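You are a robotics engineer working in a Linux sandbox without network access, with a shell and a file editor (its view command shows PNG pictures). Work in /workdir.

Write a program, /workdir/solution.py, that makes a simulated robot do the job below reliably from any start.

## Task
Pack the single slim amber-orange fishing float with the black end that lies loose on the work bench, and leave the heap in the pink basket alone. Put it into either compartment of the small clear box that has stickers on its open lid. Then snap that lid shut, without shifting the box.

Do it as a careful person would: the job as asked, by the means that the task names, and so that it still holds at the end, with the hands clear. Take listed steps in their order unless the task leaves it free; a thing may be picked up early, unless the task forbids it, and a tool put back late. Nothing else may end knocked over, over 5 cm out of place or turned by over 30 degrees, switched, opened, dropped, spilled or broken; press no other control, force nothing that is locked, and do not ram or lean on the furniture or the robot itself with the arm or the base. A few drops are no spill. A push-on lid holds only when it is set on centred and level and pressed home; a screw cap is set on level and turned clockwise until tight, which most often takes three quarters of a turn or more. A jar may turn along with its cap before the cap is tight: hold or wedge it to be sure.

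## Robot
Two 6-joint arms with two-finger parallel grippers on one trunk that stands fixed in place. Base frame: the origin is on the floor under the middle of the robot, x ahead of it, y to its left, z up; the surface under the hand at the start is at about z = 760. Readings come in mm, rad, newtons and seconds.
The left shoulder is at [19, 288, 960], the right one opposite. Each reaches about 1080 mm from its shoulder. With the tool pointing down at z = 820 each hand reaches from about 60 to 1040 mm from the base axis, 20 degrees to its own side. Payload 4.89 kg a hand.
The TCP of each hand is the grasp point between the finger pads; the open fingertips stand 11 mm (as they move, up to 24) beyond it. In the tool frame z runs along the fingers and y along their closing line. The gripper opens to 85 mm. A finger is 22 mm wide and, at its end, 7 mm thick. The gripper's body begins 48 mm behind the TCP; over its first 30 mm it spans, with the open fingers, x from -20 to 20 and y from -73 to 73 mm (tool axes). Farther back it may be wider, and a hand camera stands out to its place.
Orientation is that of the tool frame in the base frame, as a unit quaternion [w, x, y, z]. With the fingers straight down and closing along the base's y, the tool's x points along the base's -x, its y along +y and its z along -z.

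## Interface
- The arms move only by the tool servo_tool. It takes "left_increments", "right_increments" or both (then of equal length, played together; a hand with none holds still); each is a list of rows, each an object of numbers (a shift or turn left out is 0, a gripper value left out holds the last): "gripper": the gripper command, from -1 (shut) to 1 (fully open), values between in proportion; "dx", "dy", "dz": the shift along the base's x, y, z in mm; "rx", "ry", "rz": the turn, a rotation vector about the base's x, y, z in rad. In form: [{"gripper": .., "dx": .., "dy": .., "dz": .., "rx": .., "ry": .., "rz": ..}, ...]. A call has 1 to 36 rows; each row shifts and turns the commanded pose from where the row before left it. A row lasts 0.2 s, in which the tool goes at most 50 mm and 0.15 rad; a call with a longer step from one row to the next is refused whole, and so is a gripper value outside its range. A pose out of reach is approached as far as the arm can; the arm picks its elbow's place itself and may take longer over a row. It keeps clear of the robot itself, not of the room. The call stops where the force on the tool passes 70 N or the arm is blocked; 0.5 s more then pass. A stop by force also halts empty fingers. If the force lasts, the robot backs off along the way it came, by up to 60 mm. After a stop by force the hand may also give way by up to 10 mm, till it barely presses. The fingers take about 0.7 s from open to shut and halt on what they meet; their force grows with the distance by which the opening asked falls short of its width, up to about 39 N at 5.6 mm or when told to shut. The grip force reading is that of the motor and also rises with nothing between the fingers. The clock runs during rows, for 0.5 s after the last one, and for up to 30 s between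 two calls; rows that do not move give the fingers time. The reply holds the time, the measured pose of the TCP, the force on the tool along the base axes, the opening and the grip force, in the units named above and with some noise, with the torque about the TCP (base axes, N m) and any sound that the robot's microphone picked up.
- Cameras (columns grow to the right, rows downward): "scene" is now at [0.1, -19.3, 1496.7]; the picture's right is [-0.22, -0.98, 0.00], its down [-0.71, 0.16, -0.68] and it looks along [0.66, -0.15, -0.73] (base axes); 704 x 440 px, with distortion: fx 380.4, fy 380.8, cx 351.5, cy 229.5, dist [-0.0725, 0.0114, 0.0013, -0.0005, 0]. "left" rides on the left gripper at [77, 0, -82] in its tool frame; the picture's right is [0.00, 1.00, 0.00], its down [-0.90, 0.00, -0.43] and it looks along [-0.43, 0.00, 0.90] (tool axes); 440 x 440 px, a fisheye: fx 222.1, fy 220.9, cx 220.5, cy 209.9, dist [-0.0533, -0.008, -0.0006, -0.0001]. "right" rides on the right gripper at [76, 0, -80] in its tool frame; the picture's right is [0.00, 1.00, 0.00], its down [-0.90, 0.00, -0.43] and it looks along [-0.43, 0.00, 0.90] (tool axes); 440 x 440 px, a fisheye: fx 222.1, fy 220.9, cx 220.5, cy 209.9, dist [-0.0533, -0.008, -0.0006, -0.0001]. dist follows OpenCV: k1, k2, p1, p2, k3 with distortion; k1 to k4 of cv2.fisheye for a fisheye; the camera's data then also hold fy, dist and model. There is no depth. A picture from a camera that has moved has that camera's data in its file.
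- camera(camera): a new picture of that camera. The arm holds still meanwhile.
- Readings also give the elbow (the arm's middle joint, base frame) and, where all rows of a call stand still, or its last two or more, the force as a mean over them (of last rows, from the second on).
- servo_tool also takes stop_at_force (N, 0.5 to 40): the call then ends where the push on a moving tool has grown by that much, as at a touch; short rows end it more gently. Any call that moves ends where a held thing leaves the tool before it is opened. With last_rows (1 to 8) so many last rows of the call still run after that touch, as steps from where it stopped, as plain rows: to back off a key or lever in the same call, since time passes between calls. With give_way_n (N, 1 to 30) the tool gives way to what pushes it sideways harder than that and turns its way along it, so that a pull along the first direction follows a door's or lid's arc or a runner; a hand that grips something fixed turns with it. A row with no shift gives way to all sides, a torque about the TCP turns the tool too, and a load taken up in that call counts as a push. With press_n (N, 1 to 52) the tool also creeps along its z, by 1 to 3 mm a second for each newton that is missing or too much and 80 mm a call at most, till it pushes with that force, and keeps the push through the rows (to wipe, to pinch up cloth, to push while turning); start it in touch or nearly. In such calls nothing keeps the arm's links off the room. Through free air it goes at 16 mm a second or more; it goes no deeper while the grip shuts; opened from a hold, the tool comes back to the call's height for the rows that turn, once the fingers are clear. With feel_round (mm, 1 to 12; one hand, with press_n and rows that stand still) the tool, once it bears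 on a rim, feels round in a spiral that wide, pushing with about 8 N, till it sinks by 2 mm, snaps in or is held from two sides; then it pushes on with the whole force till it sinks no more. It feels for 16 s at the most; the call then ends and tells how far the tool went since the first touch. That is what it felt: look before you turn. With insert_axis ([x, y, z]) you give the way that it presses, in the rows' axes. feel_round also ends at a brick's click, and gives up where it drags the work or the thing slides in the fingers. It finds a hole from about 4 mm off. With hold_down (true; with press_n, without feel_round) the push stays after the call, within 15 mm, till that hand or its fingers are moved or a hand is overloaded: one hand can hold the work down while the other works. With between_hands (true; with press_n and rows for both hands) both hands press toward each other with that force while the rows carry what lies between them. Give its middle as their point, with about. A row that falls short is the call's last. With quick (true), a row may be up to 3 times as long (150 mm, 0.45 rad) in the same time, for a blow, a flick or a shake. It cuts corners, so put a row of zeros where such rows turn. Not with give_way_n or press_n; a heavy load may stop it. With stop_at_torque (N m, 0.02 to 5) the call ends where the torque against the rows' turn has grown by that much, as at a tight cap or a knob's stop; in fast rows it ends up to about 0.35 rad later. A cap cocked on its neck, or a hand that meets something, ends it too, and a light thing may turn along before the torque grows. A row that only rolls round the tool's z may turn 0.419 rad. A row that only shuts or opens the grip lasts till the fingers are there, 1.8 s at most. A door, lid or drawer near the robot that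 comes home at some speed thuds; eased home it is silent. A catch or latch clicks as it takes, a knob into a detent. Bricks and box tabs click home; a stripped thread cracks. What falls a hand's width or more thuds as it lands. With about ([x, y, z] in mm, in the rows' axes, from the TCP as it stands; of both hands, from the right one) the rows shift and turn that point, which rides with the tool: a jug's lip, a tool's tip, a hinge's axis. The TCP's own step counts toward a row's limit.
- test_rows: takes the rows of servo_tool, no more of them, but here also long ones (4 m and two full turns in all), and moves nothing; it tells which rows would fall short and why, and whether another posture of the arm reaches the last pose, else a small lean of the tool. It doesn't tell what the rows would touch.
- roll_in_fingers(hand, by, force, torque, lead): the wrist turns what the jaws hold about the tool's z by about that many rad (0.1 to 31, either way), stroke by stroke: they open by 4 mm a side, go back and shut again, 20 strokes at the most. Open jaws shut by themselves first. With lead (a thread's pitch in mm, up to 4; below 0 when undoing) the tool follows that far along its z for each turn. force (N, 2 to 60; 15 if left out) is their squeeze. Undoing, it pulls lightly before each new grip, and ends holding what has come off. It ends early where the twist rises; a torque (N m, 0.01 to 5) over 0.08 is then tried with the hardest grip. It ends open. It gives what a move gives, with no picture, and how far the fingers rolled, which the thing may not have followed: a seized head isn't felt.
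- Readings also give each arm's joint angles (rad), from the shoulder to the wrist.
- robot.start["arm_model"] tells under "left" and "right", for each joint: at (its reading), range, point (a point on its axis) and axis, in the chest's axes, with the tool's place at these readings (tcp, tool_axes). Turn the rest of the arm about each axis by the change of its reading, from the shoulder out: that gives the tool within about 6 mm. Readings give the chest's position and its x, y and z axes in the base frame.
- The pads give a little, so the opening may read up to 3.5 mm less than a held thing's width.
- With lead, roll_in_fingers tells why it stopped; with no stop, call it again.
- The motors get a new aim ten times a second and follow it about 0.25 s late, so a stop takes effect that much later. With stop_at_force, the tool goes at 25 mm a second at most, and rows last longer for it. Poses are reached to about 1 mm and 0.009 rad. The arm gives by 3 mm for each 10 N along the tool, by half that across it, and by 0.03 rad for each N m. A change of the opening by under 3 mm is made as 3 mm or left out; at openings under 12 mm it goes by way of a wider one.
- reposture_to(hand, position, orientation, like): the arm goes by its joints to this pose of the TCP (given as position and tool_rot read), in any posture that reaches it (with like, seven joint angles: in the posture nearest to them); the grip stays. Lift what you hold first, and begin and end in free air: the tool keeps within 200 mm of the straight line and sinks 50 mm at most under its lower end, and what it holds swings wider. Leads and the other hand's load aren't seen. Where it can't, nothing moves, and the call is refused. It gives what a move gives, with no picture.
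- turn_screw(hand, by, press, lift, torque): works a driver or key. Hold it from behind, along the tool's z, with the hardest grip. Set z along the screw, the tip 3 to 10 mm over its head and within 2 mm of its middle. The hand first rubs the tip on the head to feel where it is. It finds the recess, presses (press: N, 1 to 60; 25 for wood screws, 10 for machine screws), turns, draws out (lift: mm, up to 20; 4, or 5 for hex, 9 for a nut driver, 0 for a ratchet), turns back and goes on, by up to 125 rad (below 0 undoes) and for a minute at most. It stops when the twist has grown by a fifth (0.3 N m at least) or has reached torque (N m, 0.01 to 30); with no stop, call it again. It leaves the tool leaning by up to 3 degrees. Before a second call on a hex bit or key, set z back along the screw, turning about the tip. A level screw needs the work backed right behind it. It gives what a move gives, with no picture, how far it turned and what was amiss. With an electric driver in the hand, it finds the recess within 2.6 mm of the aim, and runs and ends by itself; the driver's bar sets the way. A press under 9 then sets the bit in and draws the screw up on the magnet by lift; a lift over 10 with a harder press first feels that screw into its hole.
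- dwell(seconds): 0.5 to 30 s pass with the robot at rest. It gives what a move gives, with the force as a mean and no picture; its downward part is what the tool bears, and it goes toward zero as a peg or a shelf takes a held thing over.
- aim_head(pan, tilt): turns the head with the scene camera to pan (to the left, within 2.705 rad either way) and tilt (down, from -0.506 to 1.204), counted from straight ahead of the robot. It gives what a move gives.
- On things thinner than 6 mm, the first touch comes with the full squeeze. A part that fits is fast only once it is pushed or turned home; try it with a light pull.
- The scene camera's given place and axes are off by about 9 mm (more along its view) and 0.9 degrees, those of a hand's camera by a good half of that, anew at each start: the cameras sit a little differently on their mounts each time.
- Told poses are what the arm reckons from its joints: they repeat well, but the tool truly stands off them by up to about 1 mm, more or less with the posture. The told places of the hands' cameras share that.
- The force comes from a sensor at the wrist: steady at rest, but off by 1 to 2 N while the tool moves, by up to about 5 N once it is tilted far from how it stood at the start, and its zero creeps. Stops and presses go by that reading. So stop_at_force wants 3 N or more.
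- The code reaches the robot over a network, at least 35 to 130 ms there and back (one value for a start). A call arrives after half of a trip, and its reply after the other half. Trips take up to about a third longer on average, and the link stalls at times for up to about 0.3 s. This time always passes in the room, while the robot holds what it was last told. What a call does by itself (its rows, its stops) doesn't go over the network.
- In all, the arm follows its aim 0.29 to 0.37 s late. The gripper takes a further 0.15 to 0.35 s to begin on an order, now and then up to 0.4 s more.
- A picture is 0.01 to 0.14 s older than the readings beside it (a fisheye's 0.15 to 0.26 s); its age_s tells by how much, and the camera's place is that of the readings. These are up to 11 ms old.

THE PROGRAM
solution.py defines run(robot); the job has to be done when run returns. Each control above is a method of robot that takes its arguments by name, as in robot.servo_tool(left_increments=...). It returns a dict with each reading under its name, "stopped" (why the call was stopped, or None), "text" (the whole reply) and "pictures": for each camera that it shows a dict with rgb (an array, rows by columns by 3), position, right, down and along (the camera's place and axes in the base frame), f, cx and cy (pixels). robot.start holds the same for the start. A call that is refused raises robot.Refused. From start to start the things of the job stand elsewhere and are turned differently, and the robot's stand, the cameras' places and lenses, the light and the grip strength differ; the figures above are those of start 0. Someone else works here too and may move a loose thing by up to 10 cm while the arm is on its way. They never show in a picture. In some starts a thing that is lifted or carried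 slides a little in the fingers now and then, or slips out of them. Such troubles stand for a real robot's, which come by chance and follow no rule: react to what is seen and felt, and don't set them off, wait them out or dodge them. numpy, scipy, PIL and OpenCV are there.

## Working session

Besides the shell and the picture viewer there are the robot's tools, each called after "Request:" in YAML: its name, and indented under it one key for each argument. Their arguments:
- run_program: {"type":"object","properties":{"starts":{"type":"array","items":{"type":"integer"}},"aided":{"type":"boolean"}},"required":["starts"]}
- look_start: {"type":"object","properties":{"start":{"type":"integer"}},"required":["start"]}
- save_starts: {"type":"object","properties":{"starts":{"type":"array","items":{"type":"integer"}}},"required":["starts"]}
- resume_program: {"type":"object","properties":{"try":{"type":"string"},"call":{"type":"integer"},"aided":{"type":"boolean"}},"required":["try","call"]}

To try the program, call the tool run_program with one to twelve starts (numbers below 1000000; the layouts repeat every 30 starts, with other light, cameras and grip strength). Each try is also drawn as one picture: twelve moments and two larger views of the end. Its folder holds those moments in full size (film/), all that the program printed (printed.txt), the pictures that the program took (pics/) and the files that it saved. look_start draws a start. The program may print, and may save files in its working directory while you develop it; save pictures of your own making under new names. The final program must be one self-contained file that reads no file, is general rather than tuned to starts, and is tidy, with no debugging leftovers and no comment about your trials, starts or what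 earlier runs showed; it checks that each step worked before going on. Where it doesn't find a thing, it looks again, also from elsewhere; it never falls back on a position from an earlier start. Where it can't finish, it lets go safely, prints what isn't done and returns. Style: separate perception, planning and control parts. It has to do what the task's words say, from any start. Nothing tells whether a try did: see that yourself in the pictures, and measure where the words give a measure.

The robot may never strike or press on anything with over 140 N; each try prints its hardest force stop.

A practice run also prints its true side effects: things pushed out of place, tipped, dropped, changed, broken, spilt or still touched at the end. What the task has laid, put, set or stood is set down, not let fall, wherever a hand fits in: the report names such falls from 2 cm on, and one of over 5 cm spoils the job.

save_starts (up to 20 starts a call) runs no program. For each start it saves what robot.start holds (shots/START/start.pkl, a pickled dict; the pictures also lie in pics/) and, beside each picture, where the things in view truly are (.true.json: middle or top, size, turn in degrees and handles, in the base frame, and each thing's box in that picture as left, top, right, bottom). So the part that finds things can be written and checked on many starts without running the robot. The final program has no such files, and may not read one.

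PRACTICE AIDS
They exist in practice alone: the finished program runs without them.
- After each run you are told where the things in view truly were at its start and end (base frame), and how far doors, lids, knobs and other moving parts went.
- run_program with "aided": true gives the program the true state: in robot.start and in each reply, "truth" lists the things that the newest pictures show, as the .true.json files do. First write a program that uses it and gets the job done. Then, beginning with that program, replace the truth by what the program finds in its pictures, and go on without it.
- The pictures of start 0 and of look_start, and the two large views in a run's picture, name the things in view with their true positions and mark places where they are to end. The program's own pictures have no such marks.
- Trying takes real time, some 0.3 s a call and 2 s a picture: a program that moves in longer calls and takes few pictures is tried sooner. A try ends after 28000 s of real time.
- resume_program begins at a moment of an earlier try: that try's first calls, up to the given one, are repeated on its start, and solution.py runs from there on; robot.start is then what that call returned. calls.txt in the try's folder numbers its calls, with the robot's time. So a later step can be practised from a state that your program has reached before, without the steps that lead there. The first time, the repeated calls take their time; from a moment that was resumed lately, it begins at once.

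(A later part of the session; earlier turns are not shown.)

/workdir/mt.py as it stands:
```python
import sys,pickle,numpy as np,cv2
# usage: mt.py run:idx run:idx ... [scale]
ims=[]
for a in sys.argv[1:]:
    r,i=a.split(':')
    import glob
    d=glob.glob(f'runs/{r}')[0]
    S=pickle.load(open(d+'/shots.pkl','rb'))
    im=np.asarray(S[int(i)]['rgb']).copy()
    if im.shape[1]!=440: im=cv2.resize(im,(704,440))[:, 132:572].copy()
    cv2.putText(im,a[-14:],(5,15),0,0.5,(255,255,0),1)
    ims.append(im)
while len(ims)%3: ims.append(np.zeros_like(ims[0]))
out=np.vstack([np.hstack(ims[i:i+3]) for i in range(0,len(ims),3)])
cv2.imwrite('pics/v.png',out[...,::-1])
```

Request:
run_program:
  starts: [49,41,7,3,8,60]
  aided: true

```text
start 49: the program ran to its end; ended at 131 s after 70 calls; force stops 0; side effects: none; picture: runs/018_start49/film.png
truly, at the start (base frame, mm): amber float middle [481.0, -32.0, 765.0], turned 17.0 degrees; labelled sorting box middle [624.0, -92.0, 775.0], turned -169.0 degrees; labelled sorting box lid middle [638.0, -165.0, 827.0], turned to 120.1 degrees (shut 0.0, open 182.0); white bottle cap middle [740.0, -400.0, 766.0], turned -90.0 degrees; mobile phone middle [686.0, -506.0, 764.0], turned -84.0 degrees; orange float middle [851.0, -20.0, 822.0], turned 32.0 degrees; small lime float middle [874.0, 22.0, 819.0], turned 79.0 degrees; wooden float middle [852.0, -37.0, 822.0], turned 54.0 degrees; pliers handle middle [832.0, -407.0, 765.0], turned to 0.0 degrees (shut 0.0, open 28.0); wooden float middle [867.0, -2.0, 818.0], turned 149.0 degrees; pink float middle [869.0, -22.0, 819.0], turned -50.0 degrees; flat-nosed pliers middle [832.0, -421.0, 764.0], turned -90.0 degrees; steel rod middle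 [838.0, -381.0, 762.0], turned -87.0 degrees; small lime float middle [892.0, 25.0, 821.0], turned -32.0 degrees; swivel box lid middle [816.0, -548.0, 800.0], turned to -0.0 degrees (shut 0.0, open 182.0); swivel bag middle [815.0, -504.0, 774.0], turned 5.0 degrees
truly, at the end (base frame, mm): amber float middle [651.0, -83.0, 768.0], turned -80.0 degrees; labelled sorting box middle [623.0, -93.0, 775.0], turned -170.0 degrees; labelled sorting box lid middle [623.0, -93.0, 796.0], turned to -0.0 degrees (shut 0.0, open 182.0); orange float middle [851.0, -20.0, 822.0], turned 32.0 degrees; wooden float middle [852.0, -37.0, 822.0], turned 54.0 degrees; wooden float middle [878.0, -52.0, 823.0], turned -85.0 degrees; wooden float middle [867.0, -2.0, 818.0], turned 149.0 degrees; pink basket middle [889.0, -61.0, 842.0], turned -86.0 degrees; small lime float middle [874.0, 22.0, 819.0], turned 79.0 degrees; small lime float middle [892.0, 25.0, 821.0], turned -32.0 degrees; red and navy float middle [907.0, 3.0, 814.0], turned -169.0 degrees; red and navy float middle [922.0, -26.0, 819.0], turned 30.0 degrees; orange float middle [931.0, -36.0, 823.0], turned 29.0 degrees; pink float middle [926.0, 15.0, 815.0], turned -68.0 degrees; small lime float middle [943.0, -49.0, 821.0], turned -126.0 degrees; wooden float middle [962.0, -41.0, 821.0], turned 65.0 degrees
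truly, parts that move: labelled sorting box lid turns from 0 (shut) to 182 (open) degrees: 120.1 at the start, -0 to 120.1 on the way, -0 at the end; pliers handle turns from 0 (shut) to 28 (open) degrees: 0 at the start, 0 to 0 on the way, 0 at the end; swivel box lid turns from 0 (shut) to 182 (open) degrees: -0 at the start, -0 to -0 on the way, -0 at the end
Done: the float is in the box and the lid is snapped shut.

start 41: the program ran to its end; ended at 144 s after 73 calls; force stops 0; side effects: none; picture: runs/018_start41/film.png
truly, at the start (base frame, mm): amber float middle [624.0, 158.0, 765.0], turned 46.0 degrees; labelled sorting box middle [640.0, -151.0, 775.0], turned 90.0 degrees; labelled sorting box lid middle [566.0, -151.0, 827.0], turned to 120.1 degrees (shut 0.0, open 182.0); mobile phone middle [786.0, -456.0, 764.0], turned -84.0 degrees; white bottle cap middle [840.0, -350.0, 766.0], turned -90.0 degrees; swivel box lid middle [916.0, -498.0, 800.0], turned to -0.0 degrees (shut 0.0, open 182.0); swivel bag middle [915.0, -454.0, 774.0], turned 5.0 degrees; pliers handle middle [932.0, -357.0, 765.0], turned to 0.0 degrees (shut 0.0, open 28.0); flat-nosed pliers middle [932.0, -371.0, 764.0], turned -90.0 degrees; swivel box middle [916.0, -498.0, 777.0], turned -87.0 degrees; steel rod middle [938.0, -331.0, 762.0], turned -87.0 degrees; swivel bag middle [923.0, -542.0, 775.0], turned -2.0 degrees; wooden float middle [956.0, 65.0, 819.0], turned -28.0 degrees; wooden float middle [952.0, 13.0, 822.0], turned 54.0 degrees; red jar lid middle [800.0, -670.0, 767.0], turned -90.0 degrees; small lime float middle [974.0, 72.0, 819.0], turned 79.0 degrees
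truly, at the end (base frame, mm): amber float middle [644.0, -180.0, 768.0], turned 179.0 degrees; labelled sorting box middle [639.0, -151.0, 775.0], turned 89.0 degrees; labelled sorting box lid middle [639.0, -151.0, 796.0], turned to -0.0 degrees (shut 0.0, open 182.0); wooden float middle [896.0, -74.0, 821.0], turned -79.0 degrees; wooden float middle [901.0, -52.0, 820.0], turned -63.0 degrees; lime barrel float middle [899.0, -28.0, 822.0], turned -47.0 degrees; orange float middle [899.0, -52.0, 807.0], turned -85.0 degrees; red and navy float middle [900.0, -15.0, 814.0], turned -117.0 degrees; wooden float middle [890.0, 16.0, 819.0], turned 90.0 degrees; large lime float middle [916.0, -15.0, 820.0], turned -97.0 degrees; orange float middle [891.0, 33.0, 812.0], turned 112.0 degrees; orange float middle [909.0, 21.0, 814.0], turned 42.0 degrees; red and navy float middle [958.0, -90.0, 810.0], turned -58.0 degrees; white bottle cap middle [840.0, -350.0, 766.0], turned -90.0 degrees; lime barrel float middle [959.0, -59.0, 817.0], turned 79.0 degrees; small lime float middle [893.0, 62.0, 817.0], turned 72.0 degrees
truly, parts that move: labelled sorting box lid turns from 0 (shut) to 182 (open) degrees: 120.1 at the start, -0 to 120.2 on the way, -0 at the end; swivel box lid turns from 0 (shut) to 182 (open) degrees: -0 at the start, -0 to -0 on the way, -0 at the end; pliers handle turns from 0 (shut) to 28 (open) degrees: 0 at the start, 0 to 0 on the way, 0 at the end
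Done: the float is in the box and the lid is snapped shut.

start 7: the program ran to its end; ended at 151 s after 73 calls; force stops 0; side effects: none; picture: runs/018_start7/film.png
truly, at the start (base frame, mm): amber float middle [514.0, 92.0, 765.0], turned 136.0 degrees; labelled sorting box middle [746.0, -67.0, 775.0], turned 34.0 degrees; labelled sorting box lid middle [705.0, -6.0, 827.0], turned to 120.1 degrees (shut 0.0, open 182.0); white bottle cap middle [840.0, -400.0, 766.0], turned -90.0 degrees; mobile phone middle [786.0, -506.0, 764.0], turned -84.0 degrees
truly, at the end (base frame, mm): amber float middle [719.0, -86.0, 768.0], turned 122.0 degrees; labelled sorting box middle [743.0, -66.0, 775.0], turned 33.0 degrees; labelled sorting box lid middle [743.0, -66.0, 796.0], turned to -0.0 degrees (shut 0.0, open 182.0); wooden float middle [952.0, -37.0, 822.0], turned 54.0 degrees; lime barrel float middle [959.0, -109.0, 817.0], turned 79.0 degrees; red and navy float middle [958.0, -140.0, 810.0], turned -58.0 degrees; pink float middle [958.0, -95.0, 811.0], turned 177.0 degrees; small lime float middle [967.0, -128.0, 814.0], turned 98.0 degrees; pink basket middle [989.0, -61.0, 842.0], turned -86.0 degrees; wooden float middle [978.0, -52.0, 823.0], turned -85.0 degrees; wooden float middle [986.0, -133.0, 818.0], turned 53.0 degrees; orange float middle [986.0, -118.0, 813.0], turned 27.0 degrees; small lime float middle [1006.0, -125.0, 822.0], turned 55.0 degrees; orange float middle [994.0, -153.0, 800.0], turned 14.0 degrees; red and navy float middle [1012.0, -116.0, 814.0], turned -6.0 degrees; lime barrel float middle [1031.0, -126.0, 823.0], turned -4.0 degrees
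truly, parts that move: labelled sorting box lid turns from 0 (shut) to 182 (open) degrees: 120.1 at the start, -0 to 120.4 on the way, -0 at the end; pliers handle turns from 0 (shut) to 28 (open) degrees: 0 at the start, 0 to 0 on the way, 0 at the end; frosted sorting box lid turns from 0 (shut) to 182 (open) degrees: 158.2 at the start, 158.2 to 158.2 on the way, 158.2 at the end
Done: the float is in the box and the lid is snapped shut.

start 3: the program ran to its end; ended at 152 s after 73 calls; force stops 0; side effects: none; picture: runs/018_start3/film.png
truly, at the start (base frame, mm): amber float middle [751.0, 59.0, 765.0], turned -127.0 degrees; labelled sorting box middle [648.0, -189.0, 775.0], turned 32.0 degrees; labelled sorting box lid middle [609.0, -127.0, 827.0], turned to 120.1 degrees (shut 0.0, open 182.0); mobile phone middle [786.0, -556.0, 764.0], turned -84.0 degrees
truly, at the end (base frame, mm): amber float middle [626.0, -213.0, 768.0], turned -59.0 degrees; labelled sorting box middle [650.0, -190.0, 775.0], turned 32.0 degrees; labelled sorting box lid middle [649.0, -190.0, 796.0], turned to -0.0 degrees (shut 0.0, open 182.0); small lime float middle [978.0, -132.0, 829.0], turned 64.0 degrees; white bottle cap middle [840.0, -450.0, 766.0], turned -90.0 degrees; pink basket middle [989.0, -111.0, 842.0], turned -86.0 degrees; wooden float middle [978.0, -102.0, 823.0], turned -85.0 degrees; steel rod middle [938.0, -431.0, 762.0], turned -87.0 degrees; red and navy float middle [1022.0, -76.0, 819.0], turned 30.0 degrees; wooden float middle [1039.0, -132.0, 820.0], turned 117.0 degrees; frosted sorting box middle [1032.0, -299.0, 805.0], turned -89.0 degrees; pliers handle middle [932.0, -457.0, 765.0], turned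 to 0.0 degrees (shut 0.0, open 28.0); red and navy float middle [1007.0, -47.0, 814.0], turned -169.0 degrees; mobile phone middle [786.0, -556.0, 764.0], turned -84.0 degrees; flat-nosed pliers middle [932.0, -471.0, 764.0], turned -90.0 degrees; pink float middle [1026.0, -35.0, 815.0], turned -68.0 degrees
truly, parts that move: labelled sorting box lid turns from 0 (shut) to 182 (open) degrees: 120.1 at the start, -0 to 120.5 on the way, -0 at the end; pliers handle turns from 0 (shut) to 28 (open) degrees: 0 at the start, 0 to 0 on the way, 0 at the end
Done: the float is in the box and the lid is snapped shut.

start 8: the program ran to its end; ended at 157 s after 75 calls; force stops 0; side effects: none; picture: runs/018_start8/film.png
truly, at the start (base frame, mm): amber float middle [739.0, 202.0, 765.0], turned -44.0 degrees; labelled sorting box middle [596.0, -266.0, 775.0], turned 167.0 degrees; labelled sorting box lid middle [579.0, -338.0, 827.0], turned to 120.1 degrees (shut 0.0, open 182.0); mobile phone middle [686.0, -456.0, 764.0], turned -84.0 degrees; white bottle cap middle [740.0, -350.0, 766.0], turned -90.0 degrees; swivel box lid middle [816.0, -498.0, 800.0], turned to -0.0 degrees (shut 0.0, open 182.0); swivel bag middle [815.0, -454.0, 774.0], turned 5.0 degrees; swivel box middle [816.0, -498.0, 777.0], turned -87.0 degrees; red jar lid middle [700.0, -670.0, 767.0], turned -90.0 degrees; swivel bag middle [823.0, -542.0, 775.0], turned -2.0 degrees; flat-nosed pliers middle [832.0, -371.0, 764.0], turned -90.0 degrees; pliers handle middle [832.0, -357.0, 765.0], turned to 0.0 degrees (shut 0.0, open 28.0); steel rod middle [838.0, -331.0, 762.0], turned -87.0 degrees; small lime float middle [874.0, 72.0, 819.0], turned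 79.0 degrees; pink float middle [869.0, 28.0, 819.0], turned -50.0 degrees; wooden float middle [867.0, 48.0, 818.0], turned 149.0 degrees
truly, at the end (base frame, mm): amber float middle [563.0, -256.0, 768.0], turned -104.0 degrees; labelled sorting box middle [595.0, -269.0, 775.0], turned 166.0 degrees; labelled sorting box lid middle [595.0, -269.0, 796.0], turned to -0.0 degrees (shut 0.0, open 182.0); white bottle cap middle [740.0, -350.0, 766.0], turned -90.0 degrees; small lime float middle [809.0, -100.0, 818.0], turned 130.0 degrees; wooden float middle [796.0, -74.0, 821.0], turned -79.0 degrees; lime barrel float middle [801.0, -79.0, 808.0], turned -81.0 degrees; orange float middle [816.0, -100.0, 804.0], turned 175.0 degrees; orange float middle [809.0, -88.0, 801.0], turned -103.0 degrees; wooden float middle [833.0, -111.0, 810.0], turned 172.0 degrees; mobile phone middle [686.0, -456.0, 764.0], turned -84.0 degrees; steel rod middle [838.0, -331.0, 762.0], turned -87.0 degrees; pliers handle middle [832.0, -357.0, 765.0], turned to 0.0 degrees (shut 0.0, open 28.0); flat-nosed pliers middle [832.0, -371.0, 764.0], turned -90.0 degrees; wooden float middle [886.0, -83.0, 818.0], turned 53.0 degrees; swivel bag middle [815.0, -454.0, 774.0], turned 5.0 degrees
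truly, parts that move: labelled sorting box lid turns from 0 (shut) to 182 (open) degrees: 120.1 at the start, -0 to 120.1 on the way, -0 at the end; swivel box lid turns from 0 (shut) to 182 (open) degrees: -0 at the start, -0 to -0 on the way, -0 at the end; pliers handle turns from 0 (shut) to 28 (open) degrees: 0 at the start, 0 to 0 on the way, 0 at the end
Done: the float is in the box and the lid is snapped shut.

start 60: the program ran to its end; ended at 134 s after 69 calls; force stops 0; side effects: none; picture: runs/018_start60/film.png
truly, at the start (base frame, mm): amber float middle [510.0, 32.0, 765.0], turned -125.0 degrees; labelled sorting box middle [686.0, -73.0, 775.0], turned -118.0 degrees; labelled sorting box lid middle [752.0, -107.0, 827.0], turned to 120.1 degrees (shut 0.0, open 182.0); white bottle cap middle [790.0, -400.0, 766.0], turned -90.0 degrees; mobile phone middle [736.0, -506.0, 764.0], turned -84.0 degrees; steel rod middle [888.0, -381.0, 762.0], turned -87.0 degrees; pliers handle middle [882.0, -407.0, 765.0], turned to 0.0 degrees (shut 0.0, open 28.0); lime barrel float middle [909.0, -108.0, 817.0], turned 79.0 degrees; flat-nosed pliers middle [882.0, -421.0, 764.0], turned -90.0 degrees; wooden float middle [936.0, -133.0, 818.0], turned 53.0 degrees; orange float middle [936.0, -118.0, 813.0], turned 27.0 degrees; small lime float middle [928.0, -83.0, 829.0], turned 64.0 degrees; pink float middle [903.0, -62.0, 815.0], turned 39.0 degrees; small lime float middle [956.0, -125.0, 822.0], turned 55.0 degrees; wooden float middle [918.0, -73.0, 822.0], turned 36.0 degrees; frosted sorting box middle [982.0, -249.0, 805.0], turned -89.0 degrees
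truly, at the end (base frame, mm): amber float middle [693.0, -41.0, 768.0], turned 153.0 degrees; labelled sorting box middle [685.0, -73.0, 775.0], turned -117.0 degrees; labelled sorting box lid middle [686.0, -73.0, 796.0], turned to -0.0 degrees (shut 0.0, open 182.0); large lime float middle [866.0, -65.0, 820.0], turned -97.0 degrees; red and navy float middle [857.0, -14.0, 818.0], turned -163.0 degrees; large lime float middle [876.0, 2.0, 827.0], turned 6.0 degrees; orange float middle [885.0, -83.0, 822.0], turned 4.0 degrees; pink float middle [870.0, 7.0, 814.0], turned -19.0 degrees; wooden float middle [879.0, -54.0, 815.0], turned 81.0 degrees; pink float middle [874.0, -97.0, 809.0], turned 170.0 degrees; orange float middle [879.0, -19.0, 808.0], turned -83.0 degrees; orange float middle [879.0, 20.0, 815.0], turned 24.0 degrees; orange float middle [872.0, 29.0, 807.0], turned 1.0 degrees; orange float middle [901.0, -20.0, 822.0], turned 32.0 degrees; large lime float middle [896.0, -39.0, 809.0], turned -4.0 degrees; wooden float middle [902.0, -37.0, 822.0], turned 54.0 degrees
truly, parts that move: labelled sorting box lid turns from 0 (shut) to 182 (open) degrees: 120.1 at the start, 0 to 120.6 on the way, -0 at the end; pliers handle turns from 0 (shut) to 28 (open) degrees: 0 at the start, 0 to 0 on the way, 0 at the end
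Done: the float is in the box and the lid is snapped shut.
```

```bash
cd /workdir && for s in 49 41 7 3 8 60; do echo == $s; grep ' box ' runs/018_start$s/log.txt | tail -3 | cut -c8-160; grep -c 'box False' runs/018_start$s/log.txt; done; python3 mt.py 018_start49:14 018_start7:14 018_start3:13
```

```text
== 49
#13 box True [118.0, 137.0, 137.0, 1.9] [623.4, -92.4, 759.2, -169.6, 119.4] st 0.0 true ([624.0, -92.0, 775.0], -169.0, 0, 120.1)
#14 box True [122.0, 137.0, 137.0, 0.9] [623.6, -92.0, 759.0, -170.9, 49.6] st 0.0 true ([624.0, -92.0, 775.0], -170.0, 0, 49.8)
#15 box True [131.0, 137.0, 137.0, 0.3] [623.5, -92.6, 758.9, -170.8, 49.5] st 0.0 true ([624.0, -92.0, 775.0], -170.0, 0, 49.7)
0
== 41
#13 box True [110.0, 137.0, 137.0, 0.5] [639.9, -150.0, 759.9, 89.9, 120.3] st 0.0 true ([640.0, -151.0, 775.0], 90.0, 0, 120.1)
#14 box True [106.0, 126.0, 126.0, 1.0] [639.3, -150.1, 760.2, 89.4, 52.9] st 0.0 true ([639.0, -151.0, 775.0], 89.0, 0, 49.6)
#15 box True [112.0, 137.0, 137.0, 0.2] [639.3, -150.0, 760.4, 89.1, 52.7] st 0.0 true ([639.0, -151.0, 775.0], 89.0, 0, 49.4)
0
== 7
#13 box True [86.0, 119.0, 119.0, 1.4] [744.9, -67.3, 759.4, 34.1, 119.7] st 0.0 true ([746.0, -67.0, 775.0], 34.0, 0, 120.1)
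#14 box True [88.0, 111.0, 111.0, 4.7] [743.1, -67.0, 760.3, 33.6, 52.2] st 0.0 true ([745.0, -67.0, 777.0], 34.0, 2, 47.6)
#15 box True [113.0, 137.0, 137.0, 1.9] [742.7, -67.0, 759.8, 32.7, 51.3] st 0.0 true ([744.0, -66.0, 775.0], 33.0, 0, 48.3)
0
== 3
#13 box True [107.0, 137.0, 137.0, 0.6] [649.0, -190.6, 759.9, 31.8, 120.5] st 0.0 true ([648.0, -189.0, 775.0], 32.0, 0, 120.1)
#14 box True [93.0, 120.0, 120.0, 0.3] [650.2, -191.4, 760.0, 32.2, 49.8] st 0.0 true ([650.0, -190.0, 775.0], 32.0, 0, 49.9)
#15 box True [106.0, 137.0, 137.0, 0.6] [649.9, -191.4, 759.7, 32.0, 49.7] st 0.0 true ([650.0, -190.0, 775.0], 32.0, 0, 49.8)
0
== 8
#15 box True [137.0, 137.0, 137.0, 0.5] [595.3, -267.3, 759.9, 166.4, 119.8] st 0.0 true ([596.0, -266.0, 775.0], 167.0, 0, 120.1)
#16 box True [115.0, 137.0, 137.0, 1.1] [594.5, -269.1, 759.6, 165.6, 49.7] st 0.0 true ([595.0, -269.0, 775.0], 166.0, 0, 49.6)
#17 box True [122.0, 137.0, 137.0, 0.5] [594.6, -269.4, 759.5, 165.7, 49.4] st 0.0 true ([595.0, -269.0, 775.0], 166.0, 0, 49.4)
0
== 60
#13 box True [119.0, 126.0, 126.0, 2.5] [687.7, -71.7, 759.5, -117.6, 119.8] st 0.0 true ([686.0, -73.0, 775.0], -118.0, 0, 120.1)
#14 box True [105.0, 128.0, 128.0, 0.7] [686.0, -72.4, 759.8, -116.9, 50.3] st 0.0 true ([685.0, -73.0, 775.0], -117.0, 0, 50.6)
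#15 box True [132.0, 132.0, 132.0, 0.6] [686.2, -72.4, 760.0, -116.6, 50.2] st 0.0 true ([686.0, -73.0, 775.0], -117.0, 0, 50.4)
0
```

```bash
cd /workdir && ls && cat build.sh && wc -l src/*.py && cat src/d_ctrl.py
```

```text
build.sh
dev
hv.py
mkfault.py
mont.py
mt.py
ov.py
pics
runs
shots
sm.py
solution.py
src
src_bak_012
src_bak_016
start0
t1.py
t10.py
t11.py
t12.py
t13.py
t14.py
t15.py
t16.py
t17.py
t2.py
t3.py
t4.py
t5.py
t6.py
t7.py
t8.py
t9.py
tab.py
cat src/a_model.py src/b_perc.py src/c_plan.py src/d_ctrl.py > solution.py
if [ "$1" = dev ]; then
sed -i 's/^        if fit.sound:/        self.report = (fit.agreeing, fit.possible, fit.plain, round(fit.surprise, 1))\n&/; s/^        return touched and -3.0/        self.report = (height, self.clicked(), touched)\n&/' solution.py
cat dev/wrap.py >> solution.py
fi
python3 -c "import ast;ast.parse(open('solution.py').read())"
  169 src/a_model.py
  430 src/b_perc.py
  370 src/c_plan.py
  590 src/d_ctrl.py
 1559 total
# =============================================================================
# Control
# =============================================================================

class Retry(Exception):
    """Something is not as expected; the step is worth doing again."""


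class Link:
    """The robot, its newest readings and the sounds that it has heard."""

    def __init__(self, robot):
        self.robot = robot
        self.readings = dict(robot.start)
        self.sounds = []

    def call(self, control, **arguments):
        try:
            reply = getattr(self.robot, control)(**arguments)
        except self.robot.Refused as refusal:
            raise Failure(f"the robot refused {control}: {refusal}") from refusal
        self.readings.update(reply)
        if reply.get("heard"):
            self.sounds.append(str(reply["heard"]))
        return reply

    def picture(self, camera):
        return self.call("camera", camera=camera)["pictures"][camera]


class Hand:
    MAX_ROWS = 36
    MAX_TURN = 0.14

    def __init__(self, link, side):
        self.link, self.side = link, side
        self.reach = Reach(link.robot.start, side)

    @property
    def pose(self):
        w, x, y, z = self.link.readings[f"{self.side}_tool_rot"]
        position = np.array(self.link.readings[f"{self.side}_position"], float)
        return Pose(position, Rotation.from_quat([x, y, z, w]).as_matrix())

    @property
    def gap(self):
        return self.link.readings[f"{self.side}_finger_gap"]

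    def _rows(self, poses, step):
        rows, last = [], self.pose
        for pose in poses:
            shift = pose.position - last.position
            spin = Rotation.from_matrix(pose.axes @ last.axes.T).as_rotvec()
            count = int(max(np.linalg.norm(shift) / step, np.linalg.norm(spin) / self.MAX_TURN)) + 1
            values = np.concatenate([shift, spin]) / count
            rows += [dict(zip(("dx", "dy", "dz", "rx", "ry", "rz"), map(float, values)))] * count
            last = pose
        return rows

    def _servo(self, rows, **options):
        """Play rows; gives the reason of a stop, or None."""
        for first in range(0, len(rows), self.MAX_ROWS):
            part = {f"{self.side}_increments": rows[first:first + self.MAX_ROWS]}
            stopped = self.link.call("servo_tool", **part, **options)["stopped"]
            if stopped:
                return stopped
        return None

    def feel(self, poses, force, step=4.0):
        """Move gently along poses; True where a touch or a loss ended the move."""
        return self._servo(self._rows(poses, step), stop_at_force=force) is not None

    def move(self, poses, step=46.0):
        """Move along poses through free air and come to rest."""
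        stopped = self._servo(self._rows(poses, step) + [{"dz": 0.0}] * 2)
        if stopped or np.linalg.norm(self.pose.position - poses[-1].position) > 6.0:
            raise Retry(f"the {self.side} hand did not get to its place ({stopped or 'fell short'})")

    def lift(self, height):
        self._servo(self._rows([self.pose.shifted(height * UP)], 15.0))

    def back_off(self):
        self.move([self.pose.backed(100)], step=25.0)

    def way_to(self, goal):
        """Poses up to a safe height, across, and down to the goal."""
        start = self.pose
        high, above = (p.at_height(max(p.position[2], TRAVEL_Z)) for p in (start, goal))
        across = self.reach.route(high, above, step=45.0, turn_step=0.135)
        rise = [high] if high.position[2] > start.position[2] + 1 else []
        return rise + across + [goal]

    def travel(self, goal):
        self.move(self.way_to(goal))

    def can_follow(self, poses):
        """The robot's own word on whether it can take these poses without meeting itself."""
        picked = [poses[i] for i in np.unique(np.linspace(0, len(poses) - 1, 16).astype(int))]
        rows, last = [], self.pose
        for pose in picked:
            spin = Rotation.from_matrix(pose.axes @ last.axes.T).as_rotvec()
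            values = np.concatenate([pose.position - last.position, spin])
            rows.append(dict(zip(("dx", "dy", "dz", "rx", "ry", "rz"), map(float, values))))
            last = pose
        return "fall short" not in self.link.call("test_rows", **{f"{self.side}_increments": rows})["text"]

    def grip(self, gap):
        self._servo([{"gripper": float(np.clip(2 * gap / FULL_GAP - 1, -1, 1))}])

    def press_harder(self):
        """Aim slowly a little deeper, which adds some 4 N; gives the push."""
        self._servo([{"dz": -0.3}] * 4)
        return self.link.readings[f"{self.side}_contact_force"][2]

    def park(self):
        self.travel(Pose(np.array(PARKED[self.side]), pointing_down(0.0)))


class Job:
    ATTEMPTS = 8

    def __init__(self, robot):
        self.link = Link(robot)
        self.hands = {side: Hand(self.link, side) for side in SIDES}
        self.hand = None            # the working hand; the other one is parked
        self.tracker = BoxTracker(Box(0.0, 0.0, BENCH_Z, 0.0, LID_OPEN))
        self.box_in_doubt = False
        self.basket = None
        self.head_error = np.zeros(3)
        self.float_guess = None
        self.first_place = None     # where the float was first seen from close by
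        self.held = None            # the Grasp while the float is in the hand
        self.open_steps = ["the float is not in the box", "the lid is not snapped shut"]

    @property
    def box(self):
        return self.tracker.box

    @property
    def obstacles(self):
        return Obstacles(self.box, None if self.basket is None else self.basket + self.head_error[:2])

    def run(self):
        self.persist(self.find_box)
        self.persist(self.pack_float)
        self.open_steps.pop(0)
        self.persist(self.close_lid)
        self.open_steps.pop(0)

    def persist(self, step):
        """Repeat a step until it reports itself done."""
        for _ in range(self.ATTEMPTS):
            try:
                if step():
                    return
            except Retry as reason:
                print(f"Trying again: {reason}.")
        raise Failure("too many attempts")

    def use(self, side):
        if self.hand is not None and self.hand.side != side:
            self.hand.park()
        self.hand = self.hands[side]

    def nearest_side(self, point):
        return min(SIDES, key=lambda side: np.linalg.norm((self.hands[side].reach.base - point)[:2]))

    # ---- looking ------------------------------------------------------------

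    def hand_view(self):
        view = View(self.link.picture(self.hand.side), self.hand.pose, self.hand.gap)
        view.mount = self.tracker.mount(self.hand.side)
        return view

    def head_views(self):
        for hand in self.hands.values():
            hand.park()
        for pan, tilt in ((0.0, 0.85), (0.35, 0.95), (-0.35, 0.95)):
            self.link.call("aim_head", pan=pan, tilt=tilt)
            yield View(self.link.picture("scene"))

    def view_of(self, target, yaw, z=TRAVEL_Z):
        """A picture by the working hand from above the target, or None if out of reach."""
        pose = viewing_pose(self.hand.reach, target, yaw, z)
        if pose is None:
            return None
        self.hand.travel(pose)
        if self.held is None and self.hand.gap < FULL_GAP - 10:
            self.hand.grip(FULL_GAP)
        return self.hand_view()

    def sweep_views(self):
        """Pictures by the hands from above the whole work area."""
        for side, y in (("left", 230.0), ("left", 0.0), ("right", -230.0)):
            self.use(side)
            for x, yaw in ((520.0, 0.0), (720.0, 0.0), (620.0, 1.6 * (1 if side == "right" else -1))):
                view = self.view_of(np.array([x, y, BENCH_Z]), yaw, TRAVEL_Z + 80)
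                if view is not None:
                    yield view

    def find_box(self):
        """Find the box with the stickers, and on the way the basket and the float."""
        for view in self.head_views():
            if self.basket is None:
                self.basket = find_basket(view)
            floats = self.loose_floats(view, WORK_AREA, 2.0)
            self.float_guess = floats[0].middle if floats else self.float_guess
            for rough in search_boxes(view, WORK_AREA, 2.5, count=2):
                self.tracker = BoxTracker(rough)
                self.use(self.carrying_side(floats[0]) if floats else self.nearest_side(rough.origin))
                if self.inspect_box(known=False):
                    error = self.box.origin - rough.origin
                    self.head_error = error * (np.linalg.norm(error) < 50)
                    return True
        for view in self.sweep_views():
            self.tracker = BoxTracker(search_boxes(view, area_around(view.position, 220), 2.0)[0])
            if self.recognise_box(view) and self.inspect_box():
                return True
        raise Failure("the box with the stickers was not found")

    def recognise_box(self, view):
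        """Search a picture afresh for the box; its stickers tell it from other boxes."""
        found = find_stickered_box(view, area_around(self.box.origin, 130), self.box.lid)
        if found is None:
            return False
        tracker = BoxTracker(found)
        if not tracker.update(view, self.hand.side) or sticker_match(view, tracker.box) < 0.5:
            return False
        self.tracker = tracker
        return True

    def inspect_box(self, known=True):
        """Measure the box, from several sides where the hand's camera is not yet calibrated."""
        stations = [(0.0, 0.0), (np.pi / 2, 60.0), (np.pi, 0.0)]
        if wrap(yaw_of(self.hand.pose.axes) - self.box.yaw - np.pi / 2) >= 0:
            stations.reverse()
        seen = False
        for _ in range(2):
            for angle, rise in stations + [(-np.pi / 2, 60.0)]:
                view = self.view_of(self.box.on_body([0, 15, 0]), self.box.yaw + angle, TRAVEL_Z + rise)
                if view is None:
                    continue
                if (known and self.tracker.update(view, self.hand.side)) or self.recognise_box(view):
                    known = seen = True
                    if self.tracker.knows_camera(self.hand.side):
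                        return True
            if not seen:
                break
        return seen

    def confirm_box(self):
        if not self.inspect_box():
            self.find_box()
        self.box_in_doubt = False

    def check_box(self, view):
        """Where a picture has the box's place in plain sight, the box has to be there."""
        in_sight = edge_visibility(view, self.box)[1].sum() >= 45
        if in_sight and not self.tracker.update(view, self.hand.side):
            self.box_in_doubt = True
            raise Retry("the box is not where it was")

    def loose_floats(self, view, area, step):
        """The floats in a picture that are not of the basket's heap."""
        rim = 0.9 * BASKET_TOP * UP
        return [f for f in find_floats(view, area, step) if self.obstacles.from_basket(f.middle + rim) > -10]

    def look_for_float(self, guess):
        """Look down on a place from several sides for the float."""
        if viewing_pose(self.hand.reach, guess, 0.0, TRAVEL_Z) is None:
            self.use(self.nearest_side(guess))
        yaw = yaw_of(self.hand.pose.axes)
        for spin in (0.0, 1.6, -1.6):
            view = self.view_of(guess, yaw + spin)
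            floats = self.loose_floats(view, area_around(guess, 150), 0.7) if view else []
            if floats and np.linalg.norm(floats[0].middle - guess) < 45:
                return floats[0], view
            if floats:
                guess = floats[0].middle
        return None

    def float_guesses(self):
        if self.float_guess is not None:
            yield self.float_guess
        for view in self.head_views():
            yield from (f.middle + self.head_error for f in self.loose_floats(view, WORK_AREA, 2.0)[:2])
        yield self.box.on_body([0, 60, FLOAT_RADIUS])
        for view in self.sweep_views():
            yield from (f.middle for f in self.loose_floats(view, area_around(view.position, 260), 1.0)[:1])

    def locate_float(self):
        for guess in self.float_guesses():
            sighting = self.look_for_float(guess)
            if sighting:
                thing, view = sighting
                if np.all(abs(self.box.to_body(thing.middle)[:2]) < (RIM_X + 15, RIM_Y + 15)):
                    thing = self.with_height(thing, view)
                self.float_guess = on_bench(thing.middle)
                if self.first_place is None:
                    self.first_place = self.float_guess
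                return thing
        raise Failure("the float was not found")

    def with_height(self, thing, view):
        """In or on the box the float's height is not known; a second picture gives it."""
        targets = list(self.box.on_body([(-60, -40, 0), (60, -40, 0)]))
        targets.sort(key=lambda target: -np.linalg.norm(target - view.position))
        for target in targets + list(self.box.on_body([(0, -100, 0), (0, 30, 0)])):
            other = self.view_of(target, self.box.yaw + np.pi / 2)
            if other is None or np.linalg.norm(other.position - view.position) < 50:
                continue
            floats = find_floats(other, area_around(thing.middle, 70), 0.7)
            if floats:
                middle = cross_sights((view.centre, thing.middle), (other.centre, floats[0].middle))
                return Float(middle, thing.yaw)
        return Float(thing.middle + BOX_FLOOR * UP, thing.yaw)

    # ---- the float ----------------------------------------------------------

    def is_packed(self, thing):
        x, y, z = self.box.to_body(thing.middle)
        return abs(x) < RIM_X and abs(y) < RIM_Y and z < BOX_FLOOR + FLOAT_RADIUS + 7

    def carrying_side(self, thing):
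        """The hand that can best take the float and, if possible, also put it in the box."""
        def cost(side):
            reach = self.hands[side].reach
            grasp = plan_grasp(reach, self.obstacles, thing)
            if grasp is None:
                return 1000 + np.linalg.norm(reach.base - thing.middle)
            delivers = plan_spot(reach, self.obstacles, 0.0, 0.0) is not None
            busy = self.hand is not None and self.hand.side == side
            far_from_box = side != self.nearest_side(self.box.origin)
            return grasp.cost + 100 * (not delivers) - 3 * busy + 2 * far_from_box
        return min(SIDES, key=cost)

    def pack_float(self):
        """One round of fetching the float; True once it is seen lying in a compartment."""
        if self.box_in_doubt:
            self.confirm_box()
        if self.held is None:
            thing = self.locate_float()
            if self.is_packed(thing):
                return True
            self.use(self.carrying_side(thing))
            if not self.tracker.knows_camera(self.hand.side):
                self.confirm_box()
            self.pick(thing)
        self.deliver()
        return self.is_packed(self.locate_float())

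    def pick(self, thing):
        hand, obstacles = self.hand, self.obstacles
        grasp = plan_grasp(hand.reach, obstacles, thing) or plan_end_grasp(hand.reach, obstacles, thing)
        if grasp is None:
            raise Retry("there is no room to take the float")
        self.reach_for(grasp, thing)
        hand.grip(0.0)
        if abs(hand.gap - grasp.width) > 3.2:
            hand.grip(grasp.gap)
            hand.back_off()
            raise Retry("the fingers did not close on the float")
        self.held = replace(grasp, pose=hand.pose)
        self.carry(self.held.lift)

    def reach_for(self, grasp, thing):
        """Bring the open fingers down round the float; by feel where there is little room."""
        hand = self.hand
        hand.travel(grasp.pose.backed((TRAVEL_Z - grasp.pose.position[2]) / np.cos(grasp.lean)))
        hand.grip(grasp.gap)
        hand.move([grasp.pose.backed(45)], step=25.0)
        try:
            pose = self.aim_at_float(grasp, thing).backed(-tip_retreat(grasp.gap))
            hand.move([pose.backed(45), pose.backed(14 if grasp.room > 5.0 else 40)], step=15.0)
            self.touch_down(pose)
        except Retry:
            hand.back_off()
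            raise

    def aim_at_float(self, grasp, thing):
        """The grasp's pose, corrected by a last close picture."""
        view = self.hand_view()
        self.check_box(view)
        floats = find_floats(view, area_around(thing.middle, 130), 0.6, thing.middle[2])
        if not floats:
            raise Retry("the float is no longer under the hand")
        shift, spin = floats[0].middle - thing.middle, wrap(2 * (floats[0].yaw - thing.yaw)) / 2
        if np.linalg.norm(shift) > 7 or abs(spin) > 0.2:
            self.float_guess = floats[0].middle
            raise Retry("the float has moved")
        return holding_pose(floats[0].middle, yaw_of(grasp.pose.axes) + spin, grasp.lean, grasp.offset)

    def touch_down(self, pose, early=5.0):
        """Lower the fingertips onto the surface under a pose, then ease off it."""
        way = [pose.shifted(5 * UP), pose.shifted(-5 * UP)]
        for _ in range(2):
            touched = self.hand.feel(way, force=4.0, step=2.0)
            if self.hand.pose.position[2] < pose.position[2] + early:
                if touched:
                    self.hand.lift(1.5)
                return
            way = way[1:]
        raise Retry("the hand met something above the surface")

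    def check_hold(self):
        """The held float's place along the tool's x; looks at the box as well."""
        view = self.hand_view()
        offset = find_held_float(view, self.hand.pose)
        if offset is None:
            self.hand.grip(0.0)
        if self.hand.gap < 5.0:
            self.held = None
            self.float_guess = on_bench(self.hand.pose.tips)
            raise Retry("the float slipped out of the fingers")
        self.check_box(view)
        return self.held.offset if offset is None else offset

    def carry(self, poses):
        try:
            self.hand.move(poses, step=25.0)
        except Retry:
            self.link.call("dwell", seconds=1.0)
            self.check_hold()
            raise

    def deliver(self):
        """Take the held float into a compartment, or to where it can be taken better."""
        hand = self.hand
        offset = self.check_hold()
        spot = None if self.held.by_ends else plan_spot(hand.reach, self.obstacles, self.held.lean, offset)
        if spot is None:
            self.lay_aside([hand] if self.held.by_ends else self.hands.values())
            return
        goal = over(spot.pose(self.box, offset))
        way = self.carrying_way(goal)
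        halt = next(i for i, p in enumerate(way) if np.linalg.norm(p.position - goal.position) < 120)
        for leg in (way[:halt], way[halt:]) if halt > 3 else (way,):
            self.carry(leg)
            offset = self.check_hold()
        pose = spot.pose(self.box, offset)
        self.carry([over(pose)])
        self.tracker.touched()
        self.set_down(pose)

    def carrying_way(self, goal):
        hand = self.hand
        if hand.pose.position[2] > TRAVEL_Z - 60:
            return hand.way_to(goal)
        return plan_carry(hand.reach, self.obstacles, hand.pose, goal, self.held.width + 1.0)

    def lay_aside(self, hands):
        """Lay the held float in the open, within the reach of these hands."""
        pose = plan_free_place([hand.reach for hand in hands], self.obstacles, self.held, self.first_place)
        if pose is None:
            raise Failure("there is no free place in reach to take the float anew")
        self.carry(self.carrying_way(over(pose)))
        self.set_down(pose)

    def set_down(self, pose):
        try:
            self.touch_down(pose, early=19.0)
        except Retry:
            self.hand.lift(40.0)
            self.box_in_doubt = True
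            raise
        self.hand.grip(self.held.width + 6.0)
        self.held = None
        self.float_guess = on_bench(pose.tips)
        self.hand.move([self.hand.pose.shifted(50 * UP)], step=10.0)

    # ---- the lid ------------------------------------------------------------

    def close_lid(self):
        """One round of closing the lid; True once it has snapped shut."""
        if self.box.lid > PUSH_FROM:
            self.use(self.pinching_side())
        self.confirm_box()
        if self.box.lid > PUSH_FROM:
            self.turn_lid()
        return self.snap_lid()

    def pinching_side(self):
        def cost(side):
            options = plan_pinches(self.hands[side].reach, self.obstacles)
            return (options[0][0] if options else 1000) + 1.0 * (side != self.hand.side)
        return min(SIDES, key=cost)

    def choose_pinch(self):
        for _, pinch in plan_pinches(self.hand.reach, self.obstacles)[:8]:
            way = pinch.way(self.box)
            if self.hand.can_follow(self.hand.way_to(way[0])[::4] + way):
                return pinch
        raise Failure("the hand cannot turn the lid")

    def turn_lid(self):
        hand, pinch = self.hand, self.choose_pinch()
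        hand.travel(pinch.pose(self.box, self.box.lid).backed(75))
        hand.grip(24.0)
        try:
            for distance in (40.0, 0.0):
                goal = pinch.pose(self.box, self.box.lid).backed(distance)
                hand.move([goal.backed(30), goal], step=12.0)
                if not self.tracker.update(self.hand_view(), hand.side):
                    raise Retry("the lid is not where it was")
            hand.move([pinch.pose(self.box, self.box.lid)])
            hand.grip(13.0)
            hand.grip(0.0)
            before = self.box
            self.tracker.touched()
            if not 3.0 < hand.gap < 10.0:
                raise Retry("the fingers did not close on the lid")
            stopped = hand.feel(pinch.swing(before)[1:], force=20.0)
            turned = np.arccos(min(1.0, abs(before.lid_axes[:, 2] @ hand.pose.axes[:, 1])))
            self.tracker.touched(lid=before.lid - turned)
            if stopped:
                raise Retry("the lid's turn was stopped")
            self.keep_box_at(before)
        finally:
            hand.grip(24.0)
            hand.move([hand.pose.backed(45)], step=12.0)
        if not self.tracker.update(self.hand_view(), hand.side) or self.box.lid > PUSH_FROM:
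            raise Retry("the lid did not follow the hand")

    def keep_box_at(self, before):
        """With the lid still in the fingers, undo any creep of the box during the turn."""
        if self.tracker.update(self.hand_view(), self.hand.side):
            shift = (before.origin - self.box.origin) * (1, 1, 0)
            if np.linalg.norm(shift) > 2.5:
                self.hand.feel([self.hand.pose.shifted(shift)], force=10.0, step=2.0)
                self.tracker.shifted(shift)
        self.tracker.touched()

    def snap_lid(self):
        quarter = plan_push(self.hand.reach, self.obstacles, yaw_of(self.hand.pose.axes))
        if quarter is None:
            self.use(next(side for side in SIDES if side != self.hand.side))
            raise Retry("this hand cannot push the lid")
        hand, way = self.hand, push_way(self.box, quarter)
        hand.travel(way[0].at_height(TRAVEL_Z))
        hand.grip(0.0)
        hand.move(way[:2], step=20.0)
        self.link.sounds.clear()
        try:
            touched = hand.feel(way[2:], force=4.0)
            self.tracker.touched(lid=0.0)
            if not touched or self.height_over_lid() > 8.0:
                raise Retry("the lid did not come to rest on its catch")
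            for _ in range(22):
                if self.clicked() or hand.press_harder() > 50.0:
                    break
        finally:
            hand.lift(35.0)
        return self.lid_is_shut(way[-1])

    def clicked(self):
        return any("click" in sound for sound in self.link.sounds)

    def height_over_lid(self):
        """How far the fingertips are above the top of a shut lid."""
        return self.hand.pose.tips[2] - (self.box.z + RIM_Z + LID_DEPTH)

    def lid_is_shut(self, pressed):
        """Whether the lid has stayed down at its front edge, by a light touch."""
        touched = self.hand.feel([pressed.shifted(18 * UP), pressed], force=3.5, step=2.0)
        height = self.height_over_lid()
        self.hand.lift(25.0)
        return touched and -3.0 < height < (3.5 if self.clicked() else 2.2)

    # ---- the end ------------------------------------------------------------

    def clear_hands(self):
        """Set down what is still held, and lift the working hand clear."""
        hand = self.hand
        if hand is None:
            return
        if self.held is not None:
            hand.feel([hand.pose.at_height(BENCH_Z + TIP - 2)], force=4.0)
            hand.grip(self.held.width + 6.0)
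        hand.lift(max(0.0, TRAVEL_Z + 40 - hand.pose.position[2]))


def run(robot):
    job = Job(robot)
    try:
        job.run()
        print("Done: the float is in the box and the lid is snapped shut.")
    except Failure as reason:
        print(f"Not done: {' and '.join(job.open_steps)} ({reason}).")
    finally:
        job.clear_hands()
```

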